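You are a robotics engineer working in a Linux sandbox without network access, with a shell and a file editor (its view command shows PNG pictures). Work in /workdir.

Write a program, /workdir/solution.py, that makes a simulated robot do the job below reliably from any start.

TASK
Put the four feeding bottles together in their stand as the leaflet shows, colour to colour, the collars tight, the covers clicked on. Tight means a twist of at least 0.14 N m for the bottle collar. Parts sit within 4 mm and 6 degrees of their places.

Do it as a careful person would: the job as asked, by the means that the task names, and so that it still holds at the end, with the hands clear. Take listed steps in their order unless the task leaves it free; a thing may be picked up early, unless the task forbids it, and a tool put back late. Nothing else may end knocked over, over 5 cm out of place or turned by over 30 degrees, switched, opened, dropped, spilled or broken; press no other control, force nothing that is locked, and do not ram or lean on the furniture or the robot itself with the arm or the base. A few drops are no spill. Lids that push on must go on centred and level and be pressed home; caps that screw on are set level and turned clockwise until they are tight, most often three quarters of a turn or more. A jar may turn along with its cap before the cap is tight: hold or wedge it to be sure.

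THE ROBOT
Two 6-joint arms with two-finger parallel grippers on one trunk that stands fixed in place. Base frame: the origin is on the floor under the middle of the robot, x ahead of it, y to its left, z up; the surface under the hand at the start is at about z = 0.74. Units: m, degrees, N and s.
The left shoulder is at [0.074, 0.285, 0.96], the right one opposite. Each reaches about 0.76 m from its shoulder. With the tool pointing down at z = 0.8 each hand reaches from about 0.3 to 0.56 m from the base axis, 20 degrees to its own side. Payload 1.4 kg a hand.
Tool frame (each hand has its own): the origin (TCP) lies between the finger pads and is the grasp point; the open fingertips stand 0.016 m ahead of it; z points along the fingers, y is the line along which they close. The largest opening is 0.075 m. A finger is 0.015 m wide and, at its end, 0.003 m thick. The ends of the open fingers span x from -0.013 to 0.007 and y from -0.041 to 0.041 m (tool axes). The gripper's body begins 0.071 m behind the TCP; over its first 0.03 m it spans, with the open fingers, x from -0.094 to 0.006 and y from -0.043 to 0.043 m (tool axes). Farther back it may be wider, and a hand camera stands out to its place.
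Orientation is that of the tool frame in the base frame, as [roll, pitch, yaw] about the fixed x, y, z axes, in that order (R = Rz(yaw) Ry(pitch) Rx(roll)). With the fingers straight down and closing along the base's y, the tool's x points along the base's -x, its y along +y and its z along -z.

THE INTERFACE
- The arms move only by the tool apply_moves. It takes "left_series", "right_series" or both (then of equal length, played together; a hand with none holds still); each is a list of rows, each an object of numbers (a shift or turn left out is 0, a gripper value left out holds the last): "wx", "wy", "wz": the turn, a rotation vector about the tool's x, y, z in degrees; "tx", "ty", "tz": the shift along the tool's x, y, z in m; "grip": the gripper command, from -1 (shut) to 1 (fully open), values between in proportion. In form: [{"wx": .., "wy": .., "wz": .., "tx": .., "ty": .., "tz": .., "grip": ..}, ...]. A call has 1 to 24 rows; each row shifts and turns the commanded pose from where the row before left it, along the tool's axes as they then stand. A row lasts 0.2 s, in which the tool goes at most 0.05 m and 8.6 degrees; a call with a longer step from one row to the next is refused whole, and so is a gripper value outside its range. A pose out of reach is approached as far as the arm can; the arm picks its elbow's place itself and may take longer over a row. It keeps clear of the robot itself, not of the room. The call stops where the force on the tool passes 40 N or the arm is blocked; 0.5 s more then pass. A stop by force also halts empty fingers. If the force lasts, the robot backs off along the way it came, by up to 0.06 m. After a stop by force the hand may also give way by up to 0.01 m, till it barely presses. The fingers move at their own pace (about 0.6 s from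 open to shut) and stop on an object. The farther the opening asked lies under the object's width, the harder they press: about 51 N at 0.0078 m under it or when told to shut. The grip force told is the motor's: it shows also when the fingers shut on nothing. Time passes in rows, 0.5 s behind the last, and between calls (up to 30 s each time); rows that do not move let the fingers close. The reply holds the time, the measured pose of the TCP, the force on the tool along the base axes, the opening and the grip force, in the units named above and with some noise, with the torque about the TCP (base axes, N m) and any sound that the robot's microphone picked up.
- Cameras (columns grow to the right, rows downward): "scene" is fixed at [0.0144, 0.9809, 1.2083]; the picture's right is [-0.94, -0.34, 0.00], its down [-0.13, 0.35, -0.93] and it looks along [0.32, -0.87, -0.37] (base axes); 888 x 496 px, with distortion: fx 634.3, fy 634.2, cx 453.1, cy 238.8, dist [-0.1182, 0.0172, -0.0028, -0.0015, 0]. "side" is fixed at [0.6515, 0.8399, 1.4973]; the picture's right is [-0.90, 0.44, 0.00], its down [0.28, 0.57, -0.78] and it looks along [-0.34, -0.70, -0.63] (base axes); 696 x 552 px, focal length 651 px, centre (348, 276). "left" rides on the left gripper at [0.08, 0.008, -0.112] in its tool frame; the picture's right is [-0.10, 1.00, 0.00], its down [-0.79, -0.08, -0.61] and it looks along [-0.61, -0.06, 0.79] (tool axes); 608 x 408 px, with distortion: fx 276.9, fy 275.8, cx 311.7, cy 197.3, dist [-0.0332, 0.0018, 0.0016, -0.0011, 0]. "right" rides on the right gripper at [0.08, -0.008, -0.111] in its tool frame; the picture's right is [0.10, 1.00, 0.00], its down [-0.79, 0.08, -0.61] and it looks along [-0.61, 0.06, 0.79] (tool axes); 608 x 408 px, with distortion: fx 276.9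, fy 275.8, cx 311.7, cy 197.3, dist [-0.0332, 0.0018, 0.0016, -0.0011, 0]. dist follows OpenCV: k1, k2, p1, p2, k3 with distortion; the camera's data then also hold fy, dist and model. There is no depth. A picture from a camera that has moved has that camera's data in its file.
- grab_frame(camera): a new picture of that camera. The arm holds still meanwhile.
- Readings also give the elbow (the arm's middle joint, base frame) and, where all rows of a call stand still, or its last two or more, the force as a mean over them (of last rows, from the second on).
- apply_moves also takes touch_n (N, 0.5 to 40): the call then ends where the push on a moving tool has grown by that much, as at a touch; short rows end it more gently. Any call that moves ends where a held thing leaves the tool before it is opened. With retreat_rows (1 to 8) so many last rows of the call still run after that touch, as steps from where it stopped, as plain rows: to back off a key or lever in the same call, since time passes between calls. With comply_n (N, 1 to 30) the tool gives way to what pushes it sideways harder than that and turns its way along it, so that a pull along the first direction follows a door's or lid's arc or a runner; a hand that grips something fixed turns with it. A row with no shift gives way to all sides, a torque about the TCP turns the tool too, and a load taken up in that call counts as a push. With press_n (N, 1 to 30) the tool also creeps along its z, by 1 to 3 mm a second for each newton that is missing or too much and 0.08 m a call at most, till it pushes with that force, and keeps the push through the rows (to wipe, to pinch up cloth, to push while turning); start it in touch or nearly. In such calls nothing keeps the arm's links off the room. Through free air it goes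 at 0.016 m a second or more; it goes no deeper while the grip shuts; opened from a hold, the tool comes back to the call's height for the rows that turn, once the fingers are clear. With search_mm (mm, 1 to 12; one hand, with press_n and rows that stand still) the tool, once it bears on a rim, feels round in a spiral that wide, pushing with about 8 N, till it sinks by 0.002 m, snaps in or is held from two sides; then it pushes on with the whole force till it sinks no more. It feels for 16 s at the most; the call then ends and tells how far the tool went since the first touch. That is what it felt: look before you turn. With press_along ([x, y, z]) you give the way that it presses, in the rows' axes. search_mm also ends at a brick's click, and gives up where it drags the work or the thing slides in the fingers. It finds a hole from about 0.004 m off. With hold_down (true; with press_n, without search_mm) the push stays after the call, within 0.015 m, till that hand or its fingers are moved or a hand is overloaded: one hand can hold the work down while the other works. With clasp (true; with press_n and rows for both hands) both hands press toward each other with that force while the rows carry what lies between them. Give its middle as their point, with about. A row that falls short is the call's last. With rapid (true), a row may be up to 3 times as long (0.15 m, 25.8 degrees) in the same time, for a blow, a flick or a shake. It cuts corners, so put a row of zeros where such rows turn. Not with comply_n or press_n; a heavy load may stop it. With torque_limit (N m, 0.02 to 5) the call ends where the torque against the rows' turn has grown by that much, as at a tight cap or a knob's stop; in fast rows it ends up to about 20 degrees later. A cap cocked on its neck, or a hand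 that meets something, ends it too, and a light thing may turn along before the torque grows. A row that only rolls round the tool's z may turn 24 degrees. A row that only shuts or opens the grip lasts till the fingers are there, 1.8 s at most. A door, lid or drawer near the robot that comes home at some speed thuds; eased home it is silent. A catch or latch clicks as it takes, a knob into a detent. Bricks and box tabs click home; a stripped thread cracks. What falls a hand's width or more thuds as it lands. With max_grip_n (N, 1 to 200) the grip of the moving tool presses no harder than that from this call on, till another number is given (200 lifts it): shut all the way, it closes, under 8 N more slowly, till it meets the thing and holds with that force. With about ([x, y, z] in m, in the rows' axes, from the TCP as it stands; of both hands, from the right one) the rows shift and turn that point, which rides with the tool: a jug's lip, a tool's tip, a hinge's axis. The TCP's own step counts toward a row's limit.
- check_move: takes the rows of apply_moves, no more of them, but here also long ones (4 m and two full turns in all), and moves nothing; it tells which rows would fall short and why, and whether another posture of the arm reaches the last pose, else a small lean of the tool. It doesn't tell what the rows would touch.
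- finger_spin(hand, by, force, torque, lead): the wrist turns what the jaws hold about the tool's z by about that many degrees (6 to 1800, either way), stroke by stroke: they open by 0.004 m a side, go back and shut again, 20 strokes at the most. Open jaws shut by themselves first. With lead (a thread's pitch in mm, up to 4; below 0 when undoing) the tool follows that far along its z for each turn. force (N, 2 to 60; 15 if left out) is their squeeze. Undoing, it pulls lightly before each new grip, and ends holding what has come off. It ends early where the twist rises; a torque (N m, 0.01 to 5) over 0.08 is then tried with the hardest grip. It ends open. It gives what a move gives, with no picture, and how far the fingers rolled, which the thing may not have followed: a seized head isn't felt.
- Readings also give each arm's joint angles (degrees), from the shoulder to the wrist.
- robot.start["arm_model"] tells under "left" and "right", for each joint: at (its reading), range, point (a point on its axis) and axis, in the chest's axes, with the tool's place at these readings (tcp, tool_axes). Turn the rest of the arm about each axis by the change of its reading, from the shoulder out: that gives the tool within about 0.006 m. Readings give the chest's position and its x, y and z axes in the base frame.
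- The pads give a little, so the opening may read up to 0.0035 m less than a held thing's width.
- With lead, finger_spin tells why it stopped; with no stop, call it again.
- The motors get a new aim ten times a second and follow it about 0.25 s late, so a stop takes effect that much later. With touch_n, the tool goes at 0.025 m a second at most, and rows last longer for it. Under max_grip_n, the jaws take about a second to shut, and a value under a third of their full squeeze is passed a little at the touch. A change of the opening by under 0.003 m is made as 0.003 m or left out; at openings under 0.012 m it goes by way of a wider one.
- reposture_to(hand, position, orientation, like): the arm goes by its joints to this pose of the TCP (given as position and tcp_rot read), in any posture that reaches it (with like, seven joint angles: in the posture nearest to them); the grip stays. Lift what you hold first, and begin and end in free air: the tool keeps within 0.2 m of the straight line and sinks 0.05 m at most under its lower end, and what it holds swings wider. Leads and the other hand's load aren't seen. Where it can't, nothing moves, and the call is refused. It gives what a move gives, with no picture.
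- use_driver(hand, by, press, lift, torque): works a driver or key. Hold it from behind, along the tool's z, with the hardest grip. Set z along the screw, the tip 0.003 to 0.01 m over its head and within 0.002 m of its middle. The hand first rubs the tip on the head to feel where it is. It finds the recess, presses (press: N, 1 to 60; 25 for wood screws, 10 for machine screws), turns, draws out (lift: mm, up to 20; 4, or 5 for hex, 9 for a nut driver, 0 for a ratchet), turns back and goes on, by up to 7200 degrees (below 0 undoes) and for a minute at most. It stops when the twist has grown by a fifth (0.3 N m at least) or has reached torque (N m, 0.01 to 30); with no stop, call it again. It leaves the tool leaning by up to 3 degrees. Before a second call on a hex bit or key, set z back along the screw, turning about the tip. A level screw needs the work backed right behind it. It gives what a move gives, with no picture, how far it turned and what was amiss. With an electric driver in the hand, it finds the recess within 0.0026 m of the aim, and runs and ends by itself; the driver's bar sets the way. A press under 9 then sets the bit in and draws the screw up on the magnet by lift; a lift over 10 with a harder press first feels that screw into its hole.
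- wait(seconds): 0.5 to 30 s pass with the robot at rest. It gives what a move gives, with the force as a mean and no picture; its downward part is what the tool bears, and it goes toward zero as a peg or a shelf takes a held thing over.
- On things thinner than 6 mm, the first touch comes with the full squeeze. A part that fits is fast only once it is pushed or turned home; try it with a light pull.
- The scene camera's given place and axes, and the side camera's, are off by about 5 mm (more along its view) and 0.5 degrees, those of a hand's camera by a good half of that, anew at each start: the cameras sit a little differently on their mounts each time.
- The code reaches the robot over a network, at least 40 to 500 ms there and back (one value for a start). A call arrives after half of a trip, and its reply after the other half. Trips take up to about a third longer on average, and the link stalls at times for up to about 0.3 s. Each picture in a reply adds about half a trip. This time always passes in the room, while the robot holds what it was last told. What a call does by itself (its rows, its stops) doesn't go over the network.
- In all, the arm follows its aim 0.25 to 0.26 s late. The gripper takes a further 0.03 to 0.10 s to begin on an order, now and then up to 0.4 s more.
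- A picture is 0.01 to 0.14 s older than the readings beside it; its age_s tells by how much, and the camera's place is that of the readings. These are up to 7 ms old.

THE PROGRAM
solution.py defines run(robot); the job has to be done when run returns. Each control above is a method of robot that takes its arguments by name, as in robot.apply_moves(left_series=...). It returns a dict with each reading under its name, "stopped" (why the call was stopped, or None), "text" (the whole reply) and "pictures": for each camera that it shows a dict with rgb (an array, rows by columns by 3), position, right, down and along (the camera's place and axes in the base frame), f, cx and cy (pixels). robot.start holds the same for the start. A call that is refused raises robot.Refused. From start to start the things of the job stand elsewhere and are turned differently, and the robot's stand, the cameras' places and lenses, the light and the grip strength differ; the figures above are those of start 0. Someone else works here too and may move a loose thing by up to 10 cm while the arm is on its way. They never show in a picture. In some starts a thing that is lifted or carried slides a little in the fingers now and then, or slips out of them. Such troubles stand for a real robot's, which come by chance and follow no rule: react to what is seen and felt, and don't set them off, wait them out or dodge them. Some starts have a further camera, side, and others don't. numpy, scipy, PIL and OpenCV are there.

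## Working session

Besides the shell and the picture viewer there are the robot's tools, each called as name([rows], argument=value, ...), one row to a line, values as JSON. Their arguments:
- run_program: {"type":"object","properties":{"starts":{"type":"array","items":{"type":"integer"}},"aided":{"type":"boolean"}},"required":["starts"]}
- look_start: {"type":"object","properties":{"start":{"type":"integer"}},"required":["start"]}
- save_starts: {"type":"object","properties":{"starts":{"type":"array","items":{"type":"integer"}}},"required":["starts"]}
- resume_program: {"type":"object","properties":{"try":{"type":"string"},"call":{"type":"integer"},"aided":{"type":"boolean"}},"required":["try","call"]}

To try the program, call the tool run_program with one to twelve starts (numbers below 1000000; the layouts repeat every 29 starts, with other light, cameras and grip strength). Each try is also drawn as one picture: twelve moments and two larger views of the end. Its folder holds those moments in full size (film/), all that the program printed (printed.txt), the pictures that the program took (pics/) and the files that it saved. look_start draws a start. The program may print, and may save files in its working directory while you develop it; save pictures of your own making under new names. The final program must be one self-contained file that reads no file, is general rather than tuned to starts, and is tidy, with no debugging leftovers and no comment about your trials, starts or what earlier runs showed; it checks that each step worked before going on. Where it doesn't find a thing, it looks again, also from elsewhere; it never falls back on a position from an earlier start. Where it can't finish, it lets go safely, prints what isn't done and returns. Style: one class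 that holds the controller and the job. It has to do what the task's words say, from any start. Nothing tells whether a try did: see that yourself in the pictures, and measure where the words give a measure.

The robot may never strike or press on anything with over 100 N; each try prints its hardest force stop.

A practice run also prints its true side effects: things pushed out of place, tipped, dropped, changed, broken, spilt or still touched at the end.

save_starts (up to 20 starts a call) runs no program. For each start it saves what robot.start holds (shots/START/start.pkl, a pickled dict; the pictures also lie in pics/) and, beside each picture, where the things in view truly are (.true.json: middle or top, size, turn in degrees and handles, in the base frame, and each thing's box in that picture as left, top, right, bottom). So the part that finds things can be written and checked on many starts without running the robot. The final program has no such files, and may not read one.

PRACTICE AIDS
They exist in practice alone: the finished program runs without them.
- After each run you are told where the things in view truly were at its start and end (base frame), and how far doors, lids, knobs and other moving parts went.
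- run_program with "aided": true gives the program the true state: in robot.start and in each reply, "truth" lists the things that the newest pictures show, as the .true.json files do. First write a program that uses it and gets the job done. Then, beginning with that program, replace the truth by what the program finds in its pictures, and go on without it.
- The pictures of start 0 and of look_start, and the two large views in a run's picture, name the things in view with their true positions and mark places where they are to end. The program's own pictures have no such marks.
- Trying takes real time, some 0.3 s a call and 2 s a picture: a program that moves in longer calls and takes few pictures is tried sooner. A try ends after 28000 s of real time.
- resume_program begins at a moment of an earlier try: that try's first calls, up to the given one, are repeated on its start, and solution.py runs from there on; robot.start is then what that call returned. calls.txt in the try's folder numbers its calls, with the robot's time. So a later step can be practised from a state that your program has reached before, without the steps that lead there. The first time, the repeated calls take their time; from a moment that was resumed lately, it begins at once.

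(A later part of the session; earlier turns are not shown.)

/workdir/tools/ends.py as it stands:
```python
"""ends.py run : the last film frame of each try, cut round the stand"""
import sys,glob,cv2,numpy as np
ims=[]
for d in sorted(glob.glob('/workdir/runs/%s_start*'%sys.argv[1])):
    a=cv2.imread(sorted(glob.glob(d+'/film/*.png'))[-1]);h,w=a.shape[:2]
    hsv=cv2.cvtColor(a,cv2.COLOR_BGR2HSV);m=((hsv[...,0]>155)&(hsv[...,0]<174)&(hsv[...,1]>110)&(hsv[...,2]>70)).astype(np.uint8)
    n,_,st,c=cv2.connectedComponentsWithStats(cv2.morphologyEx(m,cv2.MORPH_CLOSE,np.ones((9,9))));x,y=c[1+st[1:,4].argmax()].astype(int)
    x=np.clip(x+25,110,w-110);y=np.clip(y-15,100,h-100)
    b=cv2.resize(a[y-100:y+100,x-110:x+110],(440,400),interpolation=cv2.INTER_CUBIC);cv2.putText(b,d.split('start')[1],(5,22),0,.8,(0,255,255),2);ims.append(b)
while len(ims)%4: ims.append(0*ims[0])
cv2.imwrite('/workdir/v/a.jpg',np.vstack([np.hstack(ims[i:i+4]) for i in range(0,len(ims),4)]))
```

run_program(starts=[163,164,165,166,167,168,169,170,171,172,173,174])

```text
start 163: the program ran to its end; ended at 1649 s after 966 calls; force stops 0; side effects: none; picture: runs/054_start163/film.png
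truly, at the start (base frame, m): bottle stand middle [0.463, 0.075, 0.758], turned -94.0 degrees; feeding bottle middle [0.657, 0.111, 0.802], turned -39.0 degrees; vent tube middle [0.638, 0.249, 0.751], turned -138.0 degrees; latex teat middle [0.45, -0.23, 0.76], turned 113.0 degrees; feeding bottle middle [0.502, 0.311, 0.802], turned -80.0 degrees; vent tube middle [0.543, 0.14, 0.751], turned 34.0 degrees; latex teat middle [0.33, -0.22, 0.76], turned 7.0 degrees; feeding bottle middle [0.308, 0.478, 0.802], turned -180.0 degrees; vent tube middle [0.57, 0.182, 0.751], turned 160.0 degrees; latex teat middle [0.557, -0.183, 0.76], turned -49.0 degrees; feeding bottle middle [0.493, 0.539, 0.802], turned 110.0 degrees; vent tube middle [0.277, 0.079, 0.751], turned 87.0 degrees; latex teat middle [0.273, -0.109, 0.76], turned 77.0 degrees; bottle collar middle [0.362, -0.42, 0.75], turned 121.0 degrees; teat cover middle [0.658, -0.244, 0.765], turned 32.0 degrees; bottle collar middle [0.603, -0.039, 0.75], turned 103.0 degrees
truly, at the end (base frame, m): bottle stand middle [0.463, 0.075, 0.758], turned -94.0 degrees; feeding bottle middle [0.476, 0.208, 0.81], turned -158.0 degrees; vent tube middle [0.475, 0.208, 0.831], turned -103.0 degrees; latex teat middle [0.457, -0.06, 0.894], turned 9.0 degrees; feeding bottle middle [0.47, 0.12, 0.81], turned 80.0 degrees; vent tube middle [0.471, 0.121, 0.831], turned -98.0 degrees; latex teat middle [0.464, 0.028, 0.894], turned -131.0 degrees; feeding bottle middle [0.464, 0.029, 0.81], turned -11.0 degrees; vent tube middle [0.464, 0.028, 0.831], turned -39.0 degrees; latex teat middle [0.472, 0.121, 0.894], turned -134.0 degrees; feeding bottle middle [0.458, -0.06, 0.81], turned -76.0 degrees; vent tube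 middle [0.457, -0.06, 0.831], turned -71.0 degrees; latex teat middle [0.475, 0.208, 0.894], turned -14.0 degrees; bottle collar middle [0.476, 0.208, 0.87], turned -169.0 degrees; teat cover middle [0.476, 0.208, 0.896], turned 86.0 degrees; bottle collar middle [0.47, 0.12, 0.87], turned 160.0 degrees
All four bottles are put together.

start 164: the program ran to its end; ended at 1598 s after 1006 calls; force stops 0; side effects: none; picture: runs/054_start164/film.png
truly, at the start (base frame, m): bottle stand middle [0.429, 0.101, 0.758], turned -86.0 degrees; feeding bottle middle [0.701, 0.324, 0.802], turned -140.0 degrees; vent tube middle [0.475, 0.571, 0.751], turned 9.0 degrees; latex teat middle [0.333, 0.229, 0.76], turned -79.0 degrees; feeding bottle middle [0.563, 0.166, 0.802], turned -47.0 degrees; vent tube middle [0.26, 0.405, 0.751], turned 151.0 degrees; latex teat middle [0.282, -0.007, 0.76], turned -49.0 degrees; feeding bottle middle [0.386, 0.59, 0.802], turned 175.0 degrees; vent tube middle [0.53, 0.262, 0.751], turned 8.0 degrees; latex teat middle [0.325, -0.283, 0.76], turned 46.0 degrees; feeding bottle middle [0.499, 0.408, 0.802], turned -118.0 degrees; vent tube middle [0.345, 0.162, 0.751], turned 37.0 degrees; latex teat middle [0.444, -0.282, 0.76], turned 38.0 degrees; bottle collar middle [0.525, -0.46, 0.75], turned 10.0 degrees; teat cover middle [0.585, 0.083, 0.765], turned -82.0 degrees; bottle collar middle [0.587, -0.081, 0.75], turned 179.0 degrees
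truly, at the end (base frame, m): bottle stand middle [0.429, 0.101, 0.758], turned -86.0 degrees; feeding bottle middle [0.425, 0.237, 0.81], turned 114.0 degrees; vent tube middle [0.425, 0.237, 0.831], turned -32.0 degrees; latex teat middle [0.425, 0.237, 0.894], turned -162.0 degrees; feeding bottle middle [0.43, 0.147, 0.81], turned 151.0 degrees; vent tube middle [0.43, 0.146, 0.831], turned -74.0 degrees; latex teat middle [0.43, 0.146, 0.894], turned -131.0 degrees; feeding bottle middle [0.437, 0.057, 0.81], turned -154.0 degrees; vent tube middle [0.437, 0.058, 0.831], turned 178.0 degrees; latex teat middle [0.437, 0.058, 0.894], turned -146.0 degrees; feeding bottle middle [0.442, -0.034, 0.81], turned 86.0 degrees; vent tube middle [0.441, -0.035, 0.831], turned 93.0 degrees; latex teat middle [0.442, -0.035, 0.894], turned -15.0 degrees; bottle collar middle [0.425, 0.237, 0.87], turned -159.0 degrees; teat cover middle [0.425, 0.237, 0.896], turned -32.0 degrees; bottle collar middle [0.43, 0.147, 0.87], turned -95.0 degrees
The teat for the green ring: the teat does not sit in its place.
The collar for the pink ring: the right hand does not get to its place.
All four bottles are put together.

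start 165: the program ran to its end; ended at 1484 s after 1022 calls; force stops 0; side effects: none; picture: runs/054_start165/film.png
truly, at the start (base frame, m): bottle stand middle [0.436, 0.106, 0.758], turned -90.0 degrees; feeding bottle middle [0.595, 0.326, 0.802], turned -5.0 degrees; vent tube middle [0.344, 0.527, 0.751], turned 162.0 degrees; latex teat middle [0.435, -0.134, 0.76], turned 69.0 degrees; feeding bottle middle [0.507, 0.42, 0.802], turned 54.0 degrees; vent tube middle [0.511, 0.209, 0.755], turned 93.0 degrees; latex teat middle [0.223, -0.028, 0.76], turned -9.0 degrees; feeding bottle middle [0.541, 0.024, 0.802], turned -133.0 degrees; vent tube middle [0.259, 0.431, 0.751], turned 120.0 degrees; latex teat middle [0.372, -0.152, 0.76], turned 42.0 degrees; feeding bottle middle [0.593, 0.521, 0.802], turned -38.0 degrees; vent tube middle [0.52, 0.264, 0.751], turned -176.0 degrees; latex teat middle [0.55, -0.063, 0.76], turned 35.0 degrees; bottle collar middle [0.529, -0.445, 0.75], turned -63.0 degrees; teat cover middle [0.504, -0.349, 0.765], turned -136.0 degrees; bottle collar middle [0.616, -0.224, 0.75], turned 114.0 degrees
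truly, at the end (base frame, m): bottle stand middle [0.437, 0.106, 0.758], turned -90.0 degrees; feeding bottle middle [0.44, 0.242, 0.81], turned 167.0 degrees; vent tube middle [0.44, 0.242, 0.831], turned -127.0 degrees; latex teat middle [0.442, 0.062, 0.894], turned -6.0 degrees; feeding bottle middle [0.44, 0.152, 0.81], turned -125.0 degrees; vent tube middle [0.44, -0.03, 0.831], turned -22.0 degrees; latex teat middle [0.44, 0.242, 0.894], turned -57.0 degrees; feeding bottle middle [0.441, 0.061, 0.81], turned 133.0 degrees; vent tube middle [0.44, 0.152, 0.831], turned -69.0 degrees; latex teat middle [0.44, -0.03, 0.894], turned -44.0 degrees; feeding bottle middle [0.441, -0.03, 0.81], turned 144.0 degrees; vent tube middle [0.442, 0.062, 0.831], turned -18.0 degrees; latex teat middle [0.44, 0.152, 0.894], turned -52.0 degrees; bottle collar middle [0.44, 0.242, 0.87], turned -19.0 degrees; teat cover middle [0.44, 0.242, 0.896], turned -35.0 degrees; bottle collar middle [0.44, 0.152, 0.87], turned -123.0 degrees
The teat for the pink ring: the teat does not sit in its place.
All four bottles are put together.

start 166: the program ran to its end; ended at 1790 s after 1080 calls; force stops 0; side effects: none; picture: runs/054_start166/film.png
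truly, at the start (base frame, m): bottle stand middle [0.478, 0.128, 0.758], turned -91.0 degrees; feeding bottle middle [0.406, 0.36, 0.802], turned -62.0 degrees; vent tube middle [0.607, 0.291, 0.751], turned -42.0 degrees; latex teat middle [0.312, 0.116, 0.76], turned -142.0 degrees; feeding bottle middle [0.685, 0.477, 0.802], turned 165.0 degrees; vent tube middle [0.317, 0.509, 0.751], turned -115.0 degrees; latex teat middle [0.376, -0.011, 0.76], turned -123.0 degrees; feeding bottle middle [0.594, 0.499, 0.802], turned -9.0 degrees; vent tube middle [0.264, 0.294, 0.753], turned -71.0 degrees; latex teat middle [0.381, 0.112, 0.76], turned -35.0 degrees; feeding bottle middle [0.591, 0.403, 0.802], turned -169.0 degrees; vent tube middle [0.305, 0.206, 0.755], turned 81.0 degrees; latex teat middle [0.7, -0.239, 0.76], turned -101.0 degrees; bottle collar middle [0.301, -0.365, 0.75], turned 71.0 degrees; teat cover middle [0.331, -0.237, 0.765], turned 162.0 degrees; bottle collar middle [0.6, 0.081, 0.75], turned -128.0 degrees
truly, at the end (base frame, m): bottle stand middle [0.478, 0.128, 0.758], turned -91.0 degrees; feeding bottle middle [0.484, 0.264, 0.81], turned -124.0 degrees; vent tube middle [0.483, 0.172, 0.831], turned -14.0 degrees; latex teat middle [0.485, 0.265, 0.894], turned 119.0 degrees; feeding bottle middle [0.482, 0.172, 0.81], turned 46.0 degrees; vent tube middle [0.485, 0.265, 0.831], turned -56.0 degrees; latex teat middle [0.481, 0.085, 0.894], turned 103.0 degrees; feeding bottle middle [0.482, 0.084, 0.81], turned 146.0 degrees; vent tube middle [0.482, 0.085, 0.831], turned -74.0 degrees; latex teat middle [0.483, 0.173, 0.894], turned -127.0 degrees; feeding bottle middle [0.481, -0.006, 0.81], turned 119.0 degrees;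 vent tube middle [0.48, -0.006, 0.831], turned -87.0 degrees; latex teat middle [0.535, -0.018, 0.751], turned -139.0 degrees; bottle collar middle [0.484, 0.264, 0.87], turned -59.0 degrees; teat cover middle [0.484, 0.264, 0.896], turned -148.0 degrees; bottle collar middle [0.482, 0.172, 0.87], turned 25.0 degrees
The collar for the green ring: it does not go down on its place.
The collar for the green ring: the teat does not sit in its place.
The teat for the green ring: no hand can get it to its place.
The teat for the green ring: no hand can get it to its place.
The teat for the green ring: no hand can get it to its place.
The teat for the green ring: no hand can get it to its place.
The teat for the green ring: no hand can get it to its place.
The teat for the green ring: no hand can get it to its place.
The teat for the green ring: no hand can get it to its place.
The teat for the green ring: no hand can get it to its place.
The teat for the green ring: no hand can get it to its place.
Not done: a yellow teat, a green collar, a green cover.

start 167: the program ran to its end; ended at 1760 s after 1107 calls; force stops 0; side effects: none; picture: runs/054_start167/film.png
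truly, at the start (base frame, m): bottle stand middle [0.44, 0.033, 0.758], turned -90.0 degrees; feeding bottle middle [0.412, 0.493, 0.802], turned 90.0 degrees; vent tube middle [0.32, 0.506, 0.751], turned -10.0 degrees; latex teat middle [0.29, 0.01, 0.76], turned -180.0 degrees; feeding bottle middle [0.566, 0.144, 0.802], turned 53.0 degrees; vent tube middle [0.357, 0.097, 0.751], turned 142.0 degrees; latex teat middle [0.23, -0.014, 0.76], turned 25.0 degrees; feeding bottle middle [0.479, 0.369, 0.802], turned 11.0 degrees; vent tube middle [0.194, 0.272, 0.751], turned 82.0 degrees; latex teat middle [0.26, -0.274, 0.76], turned 38.0 degrees; feeding bottle middle [0.66, 0.409, 0.802], turned -83.0 degrees; vent tube middle [0.367, -0.026, 0.755], turned -92.0 degrees; latex teat middle [0.227, -0.077, 0.76], turned 113.0 degrees; bottle collar middle [0.343, -0.256, 0.75], turned 108.0 degrees; teat cover middle [0.552, 0.049, 0.765], turned 159.0 degrees; bottle collar middle [0.428, -0.315, 0.75], turned 2.0 degrees
truly, at the end (base frame, m): bottle stand middle [0.441, 0.033, 0.758], turned -90.0 degrees; feeding bottle middle [0.446, 0.169, 0.81], turned -153.0 degrees; vent tube middle [0.446, 0.169, 0.831], turned -38.0 degrees; latex teat middle [0.446, 0.169, 0.894], turned 76.0 degrees; feeding bottle middle [0.444, 0.079, 0.81], turned -32.0 degrees; vent tube middle [0.445, 0.079, 0.831], turned 66.0 degrees; latex teat middle [0.445, 0.079, 0.894], turned -111.0 degrees; feeding bottle middle [0.445, -0.011, 0.81], turned -99.0 degrees; vent tube middle [0.444, -0.011, 0.831], turned 87.0 degrees; latex teat middle [0.443, -0.104, 0.894], turned -33.0 degrees; feeding bottle middle [0.444, -0.104, 0.81], turned 86.0 degrees; vent tube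 middle [0.443, -0.104, 0.831], turned -14.0 degrees; latex teat middle [0.444, -0.012, 0.894], turned 164.0 degrees; bottle collar middle [0.446, 0.169, 0.87], turned -154.0 degrees; teat cover middle [0.446, 0.169, 0.896], turned -132.0 degrees; bottle collar middle [0.444, 0.079, 0.87], turned 147.0 degrees
The vent for the yellow ring: the left hand does not get to its place.
The vent for the yellow ring: the left hand does not get to its place.
The vent for the yellow ring: it is not where it was.
All four bottles are put together.

start 168: the program ran to its end; ended at 1613 s after 1116 calls; force stops 0; side effects: none; picture: runs/054_start168/film.png
truly, at the start (base frame, m): bottle stand middle [0.477, 0.151, 0.758], turned -90.0 degrees; feeding bottle middle [0.529, 0.523, 0.802], turned -73.0 degrees; vent tube middle [0.34, 0.415, 0.751], turned 103.0 degrees; latex teat middle [0.258, 0.004, 0.76], turned -67.0 degrees; feeding bottle middle [0.687, 0.304, 0.802], turned 7.0 degrees; vent tube middle [0.457, 0.467, 0.751], turned -166.0 degrees; latex teat middle [0.275, -0.141, 0.76], turned -70.0 degrees; feeding bottle middle [0.618, 0.214, 0.802], turned -46.0 degrees; vent tube middle [0.288, 0.129, 0.751], turned 80.0 degrees; latex teat middle [0.251, 0.219, 0.76], turned -57.0 degrees; feeding bottle middle [0.368, 0.572, 0.802], turned -100.0 degrees; vent tube middle [0.374, 0.178, 0.754], turned 113.0 degrees; latex teat middle [0.672, -0.316, 0.76], turned -138.0 degrees; bottle collar middle [0.602, 0.077, 0.75], turned 117.0 degrees; teat cover middle [0.603, -0.228, 0.765], turned -111.0 degrees; bottle collar middle [0.4, -0.138, 0.75], turned 0.0 degrees
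truly, at the end (base frame, m): bottle stand middle [0.478, 0.151, 0.758], turned -90.0 degrees; feeding bottle middle [0.483, 0.285, 0.81], turned -126.0 degrees; vent tube middle [0.482, 0.016, 0.831], turned -106.0 degrees; latex teat middle [0.483, 0.195, 0.894], turned -109.0 degrees; feeding bottle middle [0.482, 0.196, 0.81], turned -105.0 degrees; vent tube middle [0.484, 0.284, 0.831], turned 20.0 degrees; latex teat middle [0.482, 0.106, 0.894], turned -136.0 degrees; feeding bottle middle [0.482, 0.106, 0.81], turned -163.0 degrees; vent tube middle [0.482, 0.106, 0.831], turned -8.0 degrees; latex teat middle [0.484, 0.284, 0.894], turned 169.0 degrees; feeding bottle middle [0.482, 0.015, 0.81], turned -9.0 degrees; vent tube middle [0.483, 0.196, 0.831], turned -2.0 degrees; latex teat middle [0.482, 0.016, 0.894], turned -5.0 degrees; bottle collar middle [0.483, 0.285, 0.87], turned -73.0 degrees; teat cover middle [0.483, 0.285, 0.896], turned -21.0 degrees; bottle collar middle [0.482, 0.196, 0.87], turned 130.0 degrees
The teat for the green ring: the teat does not sit in its place.
All four bottles are put together.

start 169: the program ran to its end; ended at 1674 s after 1079 calls; force stops 0; side effects: none; picture: runs/054_start169/film.png
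truly, at the start (base frame, m): bottle stand middle [0.452, 0.109, 0.758], turned -91.0 degrees; feeding bottle middle [0.603, 0.31, 0.802], turned -121.0 degrees; vent tube middle [0.261, 0.189, 0.751], turned -157.0 degrees; latex teat middle [0.669, 0.114, 0.76], turned -170.0 degrees; feeding bottle middle [0.484, 0.447, 0.802], turned -68.0 degrees; vent tube middle [0.371, 0.279, 0.751], turned -123.0 degrees; latex teat middle [0.512, -0.126, 0.76], turned -18.0 degrees; feeding bottle middle [0.506, 0.366, 0.802], turned 6.0 degrees; vent tube middle [0.382, 0.047, 0.755], turned -110.0 degrees; latex teat middle [0.371, -0.257, 0.76], turned -178.0 degrees; feeding bottle middle [0.391, 0.463, 0.802], turned -141.0 degrees; vent tube middle [0.315, 0.372, 0.755], turned -167.0 degrees; latex teat middle [0.317, -0.266, 0.76], turned -14.0 degrees; bottle collar middle [0.453, -0.321, 0.75], turned -122.0 degrees; teat cover middle [0.55, 0.116, 0.765], turned 45.0 degrees; bottle collar middle [0.575, -0.394, 0.75], turned -62.0 degrees
truly, at the end (base frame, m): bottle stand middle [0.451, 0.109, 0.758], turned -91.0 degrees; feeding bottle middle [0.457, 0.245, 0.81], turned 114.0 degrees; vent tube middle [0.455, 0.063, 0.831], turned 35.0 degrees; latex teat middle [0.458, 0.245, 0.894], turned 112.0 degrees; feeding bottle middle [0.456, 0.155, 0.81], turned 26.0 degrees; vent tube middle [0.456, 0.156, 0.831], turned 113.0 degrees; latex teat middle [0.456, 0.156, 0.894], turned -149.0 degrees; feeding bottle middle [0.455, 0.063, 0.81], turned -92.0 degrees; vent tube middle [0.454, -0.027, 0.831], turned 29.0 degrees; latex teat middle [0.456, 0.063, 0.894], turned 100.0 degrees; feeding bottle middle [0.453, -0.027, 0.81], turned 54.0 degrees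; vent tube middle [0.458, 0.245, 0.831], turned -78.0 degrees; latex teat middle [0.453, -0.027, 0.894], turned -157.0 degrees; bottle collar middle [0.457, 0.245, 0.87], turned 14.0 degrees; teat cover middle [0.457, 0.245, 0.896], turned 105.0 degrees; bottle collar middle [0.456, 0.155, 0.87], turned 11.0 degrees
All four bottles are put together.

start 170: the program ran to its end; ended at 1471 s after 1001 calls; force stops 0; side effects: none; picture: runs/054_start170/film.png
truly, at the start (base frame, m): bottle stand middle [0.426, 0.0, 0.758], turned -90.0 degrees; feeding bottle middle [0.45, 0.281, 0.802], turned 106.0 degrees; vent tube middle [0.575, 0.14, 0.751], turned 86.0 degrees; latex teat middle [0.515, 0.075, 0.76], turned 179.0 degrees; feeding bottle middle [0.582, 0.274, 0.802], turned -105.0 degrees; vent tube middle [0.315, 0.212, 0.751], turned 175.0 degrees; latex teat middle [0.261, -0.239, 0.76], turned -38.0 degrees; feeding bottle middle [0.232, 0.336, 0.802], turned 80.0 degrees; vent tube middle [0.3, 0.131, 0.751], turned 12.0 degrees; latex teat middle [0.328, -0.037, 0.76], turned 142.0 degrees; feeding bottle middle [0.428, 0.433, 0.802], turned 61.0 degrees; vent tube middle [0.274, 0.196, 0.755], turned -9.0 degrees; latex teat middle [0.34, -0.206, 0.76], turned -62.0 degrees; bottle collar middle [0.232, -0.032, 0.75], turned -72.0 degrees; teat cover middle [0.578, -0.132, 0.765], turned -93.0 degrees; bottle collar middle [0.383, -0.559, 0.75], turned 48.0 degrees
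truly, at the end (base frame, m): bottle stand middle [0.426, 0.0, 0.758], turned -90.0 degrees; feeding bottle middle [0.431, 0.136, 0.81], turned -34.0 degrees; vent tube middle [0.43, -0.136, 0.831], turned -37.0 degrees; latex teat middle [0.431, 0.136, 0.894], turned 102.0 degrees; feeding bottle middle [0.43, 0.044, 0.81], turned 89.0 degrees; vent tube middle [0.431, -0.046, 0.831], turned -23.0 degrees; latex teat middle [0.43, -0.136, 0.894], turned 118.0 degrees; feeding bottle middle [0.431, -0.046, 0.81], turned -142.0 degrees; vent tube middle [0.43, 0.043, 0.831], turned -16.0 degrees; latex teat middle [0.43, 0.044, 0.894], turned 45.0 degrees; feeding bottle middle [0.431, -0.136, 0.81], turned -95.0 degrees; vent tube middle [0.431, 0.136, 0.831], turned -118.0 degrees; latex teat middle [0.431, -0.046, 0.894], turned -92.0 degrees; bottle collar middle [0.431, 0.136, 0.87], turned 108.0 degrees; teat cover middle [0.431, 0.136, 0.896], turned -94.0 degrees; bottle collar middle [0.43, 0.044, 0.87], turned -169.0 degrees
The teat for the blue ring: the teat does not sit in its place.
All four bottles are put together.

start 171: the program ran to its end; ended at 1429 s after 989 calls; force stops 0; side effects: none; picture: runs/054_start171/film.png
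truly, at the start (base frame, m): bottle stand middle [0.477, -0.053, 0.758], turned 122.0 degrees; feeding bottle middle [0.468, 0.242, 0.802], turned 69.0 degrees; vent tube middle [0.259, 0.366, 0.751], turned 108.0 degrees; latex teat middle [0.234, -0.274, 0.76], turned -158.0 degrees; feeding bottle middle [0.384, 0.206, 0.802], turned 152.0 degrees; vent tube middle [0.428, 0.446, 0.751], turned 139.0 degrees; latex teat middle [0.222, -0.069, 0.76], turned -70.0 degrees; feeding bottle middle [0.379, 0.358, 0.802], turned 161.0 degrees; vent tube middle [0.196, 0.018, 0.749], turned -2.0 degrees; latex teat middle [0.468, -0.364, 0.76], turned -66.0 degrees; feeding bottle middle [0.516, 0.344, 0.802], turned 69.0 degrees; vent tube middle [0.204, 0.097, 0.751], turned -14.0 degrees; latex teat middle [0.47, -0.56, 0.76], turned -109.0 degrees; bottle collar middle [0.425, -0.434, 0.75], turned 168.0 degrees; teat cover middle [0.281, -0.151, 0.765], turned 37.0 degrees; bottle collar middle [0.484, -0.281, 0.75], turned -85.0 degrees
truly, at the end (base frame, m): bottle stand middle [0.478, -0.053, 0.758], turned 122.0 degrees; feeding bottle middle [0.547, -0.168, 0.81], turned -122.0 degrees; vent tube middle [0.452, -0.017, 0.831], turned -28.0 degrees; latex teat middle [0.452, -0.017, 0.894], turned 171.0 degrees; feeding bottle middle [0.498, -0.093, 0.81], turned -29.0 degrees; vent tube middle [0.403, 0.061, 0.831], turned -91.0 degrees; latex teat middle [0.403, 0.061, 0.894], turned 114.0 degrees; feeding bottle middle [0.452, -0.016, 0.81], turned 30.0 degrees; vent tube middle [0.547, -0.167, 0.831], turned -158.0 degrees; latex teat middle [0.498, -0.092, 0.894], turned 176.0 degrees; feeding bottle middle [0.403, 0.061, 0.81], turned -90.0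 degrees; vent tube middle [0.498, -0.092, 0.831], turned -21.0 degrees; latex teat middle [0.547, -0.167, 0.894], turned 116.0 degrees; bottle collar middle [0.547, -0.168, 0.87], turned -152.0 degrees; teat cover middle [0.547, -0.168, 0.896], turned -64.0 degrees; bottle collar middle [0.498, -0.093, 0.87], turned -26.0 degrees
The teat for the pink ring: it is not where it was.
All four bottles are put together.

start 172: the program ran to its end; ended at 1356 s after 949 calls; force stops 0; side effects: none; picture: runs/054_start172/film.png
truly, at the start (base frame, m): bottle stand middle [0.429, 0.05, 0.758], turned -89.0 degrees; feeding bottle middle [0.592, 0.158, 0.802], turned -168.0 degrees; vent tube middle [0.265, 0.247, 0.755], turned 81.0 degrees; latex teat middle [0.338, 0.169, 0.76], turned -38.0 degrees; feeding bottle middle [0.574, 0.43, 0.802], turned 154.0 degrees; vent tube middle [0.34, 0.449, 0.751], turned 47.0 degrees; latex teat middle [0.231, -0.122, 0.76], turned 6.0 degrees; feeding bottle middle [0.438, 0.306, 0.802], turned -137.0 degrees; vent tube middle [0.331, -0.039, 0.751], turned 18.0 degrees; latex teat middle [0.552, -0.047, 0.76], turned -71.0 degrees; feeding bottle middle [0.256, 0.44, 0.802], turned 30.0 degrees; vent tube middle [0.541, 0.072, 0.751], turned -26.0 degrees; latex teat middle [0.285, 0.024, 0.76], turned 133.0 degrees; bottle collar middle [0.398, -0.335, 0.75], turned -120.0 degrees; teat cover middle [0.502, -0.458, 0.765], turned -172.0 degrees; bottle collar middle [0.29, -0.214, 0.75], turned -22.0 degrees
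truly, at the end (base frame, m): bottle stand middle [0.43, 0.049, 0.758], turned -89.0 degrees; feeding bottle middle [0.431, 0.184, 0.81], turned 78.0 degrees; vent tube middle [0.434, 0.095, 0.831], turned 17.0 degrees; latex teat middle [0.431, 0.183, 0.894], turned -18.0 degrees; feeding bottle middle [0.434, 0.095, 0.81], turned -28.0 degrees; vent tube middle [0.431, 0.183, 0.831], turned -59.0 degrees; latex teat middle [0.437, -0.087, 0.894], turned -46.0 degrees; feeding bottle middle [0.435, 0.005, 0.81], turned 56.0 degrees; vent tube middle [0.438, -0.087, 0.831], turned -77.0 degrees; latex teat middle [0.436, 0.005, 0.894], turned 179.0 degrees; feeding bottle middle [0.437, -0.086, 0.81], turned -100.0 degrees; vent tube middle [0.436, 0.005, 0.831], turned 6.0 degrees; latex teat middle [0.435, 0.095, 0.894], turned 69.0 degrees; bottle collar middle [0.431, 0.184, 0.87], turned 69.0 degrees; teat cover middle [0.431, 0.184, 0.896], turned -121.0 degrees; bottle collar middle [0.434, 0.095, 0.87], turned 122.0 degrees
The collar for the yellow ring: it is not where it was.
All four bottles are put together.

start 173: the program ran to its end; ended at 1603 s after 946 calls; force stops 0; side effects: none; picture: runs/054_start173/film.png
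truly, at the start (base frame, m): bottle stand middle [0.426, 0.15, 0.758], turned -90.0 degrees; feeding bottle middle [0.554, 0.29, 0.802], turned 84.0 degrees; vent tube middle [0.363, 0.415, 0.751], turned 161.0 degrees; latex teat middle [0.338, -0.018, 0.76], turned -172.0 degrees; feeding bottle middle [0.585, 0.572, 0.802], turned 159.0 degrees; vent tube middle [0.491, 0.398, 0.751], turned 40.0 degrees; latex teat middle [0.325, -0.216, 0.76], turned 89.0 degrees; feeding bottle middle [0.533, 0.073, 0.802], turned -9.0 degrees; vent tube middle [0.22, 0.22, 0.755], turned -19.0 degrees; latex teat middle [0.328, 0.06, 0.76], turned 4.0 degrees; feeding bottle middle [0.459, 0.553, 0.802], turned 172.0 degrees; vent tube middle [0.322, 0.142, 0.751], turned -139.0 degrees; latex teat middle [0.639, -0.12, 0.76], turned 59.0 degrees; bottle collar middle [0.237, -0.156, 0.75], turned -117.0 degrees; teat cover middle [0.539, -0.069, 0.765], turned 44.0 degrees; bottle collar middle [0.267, -0.045, 0.75], turned -63.0 degrees
truly, at the end (base frame, m): bottle stand middle [0.426, 0.15, 0.758], turned -90.0 degrees; feeding bottle middle [0.431, 0.286, 0.81], turned -32.0 degrees; vent tube middle [0.43, 0.194, 0.831], turned 58.0 degrees; latex teat middle [0.43, 0.194, 0.894], turned 155.0 degrees; feeding bottle middle [0.43, 0.195, 0.81], turned 44.0 degrees; vent tube middle [0.431, 0.286, 0.831], turned 14.0 degrees; feeding bottle middle [0.43, 0.106, 0.81], turned -100.0 degrees; vent tube middle [0.429, 0.107, 0.831], turned -7.0 degrees; latex teat middle [0.432, 0.286, 0.894], turned -152.0 degrees; feeding bottle middle [0.43, 0.016, 0.81], turned -45.0 degrees; vent tube middle [0.43, 0.016, 0.831], turned 108.0 degrees; latex teat middle [0.43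, 0.106, 0.894], turned 34.0 degrees; bottle collar middle [0.431, 0.286, 0.87], turned 48.0 degrees; teat cover middle [0.431, 0.286, 0.896], turned 54.0 degrees; bottle collar middle [0.43, 0.195, 0.87], turned 83.0 degrees; teat cover middle [0.43, 0.195, 0.896], turned 101.0 degrees
All four bottles are put together.

start 174: the program ran to its end; ended at 1759 s after 1055 calls; force stops 0; side effects: none; picture: runs/054_start174/film.png
truly, at the start (base frame, m): bottle stand middle [0.485, 0.007, 0.758], turned 92.0 degrees; feeding bottle middle [0.377, 0.393, 0.802], turned 113.0 degrees; vent tube middle [0.35, 0.144, 0.751], turned 105.0 degrees; latex teat middle [0.261, -0.043, 0.76], turned -26.0 degrees; feeding bottle middle [0.267, 0.358, 0.802], turned 8.0 degrees; vent tube middle [0.261, 0.285, 0.755], turned -76.0 degrees; latex teat middle [0.266, -0.214, 0.76], turned -95.0 degrees; feeding bottle middle [0.33, 0.531, 0.802], turned 142.0 degrees; vent tube middle [0.315, 0.022, 0.751], turned -99.0 degrees; latex teat middle [0.255, -0.343, 0.76], turned -34.0 degrees; feeding bottle middle [0.578, 0.316, 0.802], turned 16.0 degrees; vent tube middle [0.218, 0.085, 0.751], turned -172.0 degrees; latex teat middle [0.429, -0.444, 0.76], turned -121.0 degrees; bottle collar middle [0.461, -0.371, 0.75], turned 150.0 degrees; teat cover middle [0.522, -0.462, 0.765], turned -146.0 degrees; bottle collar middle [0.592, -0.362, 0.75], turned -1.0 degrees
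truly, at the end (base frame, m): bottle stand middle [0.488, 0.007, 0.758], turned 92.0 degrees; feeding bottle middle [0.489, -0.128, 0.81], turned -73.0 degrees; vent tube middle [0.482, 0.053, 0.831], turned 109.0 degrees; latex teat middle [0.479, 0.142, 0.894], turned 146.0 degrees; feeding bottle middle [0.486, -0.038, 0.81], turned -61.0 degrees; vent tube middle [0.479, 0.142, 0.831], turned -81.0 degrees; latex teat middle [0.482, 0.053, 0.894], turned -94.0 degrees; feeding bottle middle [0.482, 0.052, 0.81], turned -3.0 degrees; vent tube middle [0.488, -0.128, 0.831], turned 62.0 degrees; latex teat middle [0.486, -0.038, 0.894], turned -76.0 degrees; feeding bottle middle [0.478, 0.141, 0.81], turned 108.0 degrees; vent tube middle [0.486, -0.039, 0.831], turned -10.0 degrees; latex teat middle [0.488, -0.128, 0.894], turned -158.0 degrees; bottle collar middle [0.489, -0.128, 0.87], turned -76.0 degrees; teat cover middle [0.489, -0.128, 0.896], turned -106.0 degrees; bottle collar middle [0.486, -0.038, 0.87], turned 140.0 degrees
All four bottles are put together.
```

```bash
cd /workdir; cmp solution.py /tmp/solution_054.py && echo same; cat runs/054_start166/printed.txt | head -60; grep -n wait runs/054_start166/calls.txt | tail -40; cat tools/near.py
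```

```text
same
The collar for the green ring: it does not go down on its place.
The collar for the green ring: the teat does not sit in its place.
The teat for the green ring: no hand can get it to its place.
The teat for the green ring: no hand can get it to its place.
The teat for the green ring: no hand can get it to its place.
The teat for the green ring: no hand can get it to its place.
The teat for the green ring: no hand can get it to its place.
The teat for the green ring: no hand can get it to its place.
The teat for the green ring: no hand can get it to its place.
The teat for the green ring: no hand can get it to its place.
The teat for the green ring: no hand can get it to its place.
Not done: a yellow teat, a green collar, a green cover.
689:689 1104.7 s wait
690:690 1106.0 s wait
721:721 1157.0 s wait
722:722 1158.3 s wait
733:733 1195.0 s wait
734:734 1196.3 s wait
736:736 1201.5 s wait
737:737 1202.8 s wait
739:739 1208.5 s wait
740:740 1209.8 s wait
742:742 1215.4 s wait
743:743 1216.6 s wait
744:744 1220.4 s wait
745:745 1221.7 s wait
746:746 1225.5 s wait
747:747 1226.8 s wait
748:748 1230.7 s wait
749:749 1231.9 s wait
750:750 1236.1 s wait
751:751 1237.4 s wait
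752:752 1241.6 s wait
753:753 1242.8 s wait
"""near.py run start:call:before:after ... : the program's pictures round these calls"""
import sys,glob,cv2,numpy as np
rows=[];W=int(sys.argv[2]) ;H=W*408//608
for a in sys.argv[3:]:
    s,c,b,n=map(int,a.split(':'));d='/workdir/runs/%s_start%d'%(sys.argv[1],s)
    calls=[int(l.split()[0]) for l in open(d+'/calls.txt') if 'grab_frame' in l]
    f=sorted([p for p in glob.glob(d+'/pics/*.png') if '/000_' not in p],key=lambda n:int(n.split('/')[-1].split('_')[0]));assert len(f)==len(calls)
    i=np.searchsorted(calls,c)
    for k in range(i-b,i+n):
        im=cv2.resize(cv2.imread(f[k]),(W,H),interpolation=cv2.INTER_AREA);cv2.putText(im,'%d #%d'%(s,calls[k]),(5,18),0,.6,(0,255,255),2);rows.append(im)
N=1824//W
while len(rows)%N: rows.append(0*rows[0])
cv2.imwrite('/workdir/v/a.jpg',np.vstack([np.hstack(rows[i:i+N]) for i in range(0,len(rows),N)]))
```

```bash
cd /workdir; python3 tools/ends.py 054; ls src; wc -l src/* solution.py
```

```text
a_head.py
b_geom.py
c_vis.py
d_see.py
e_move.py
f_survey.py
g_plan.py
h_handle.py
i_job.py
   126 src/a_head.py
   210 src/b_geom.py
   189 src/c_vis.py
   390 src/d_see.py
   219 src/e_move.py
   133 src/f_survey.py
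   103 src/g_plan.py
   162 src/h_handle.py
   339 src/i_job.py
  1871 solution.py
  3742 total
```

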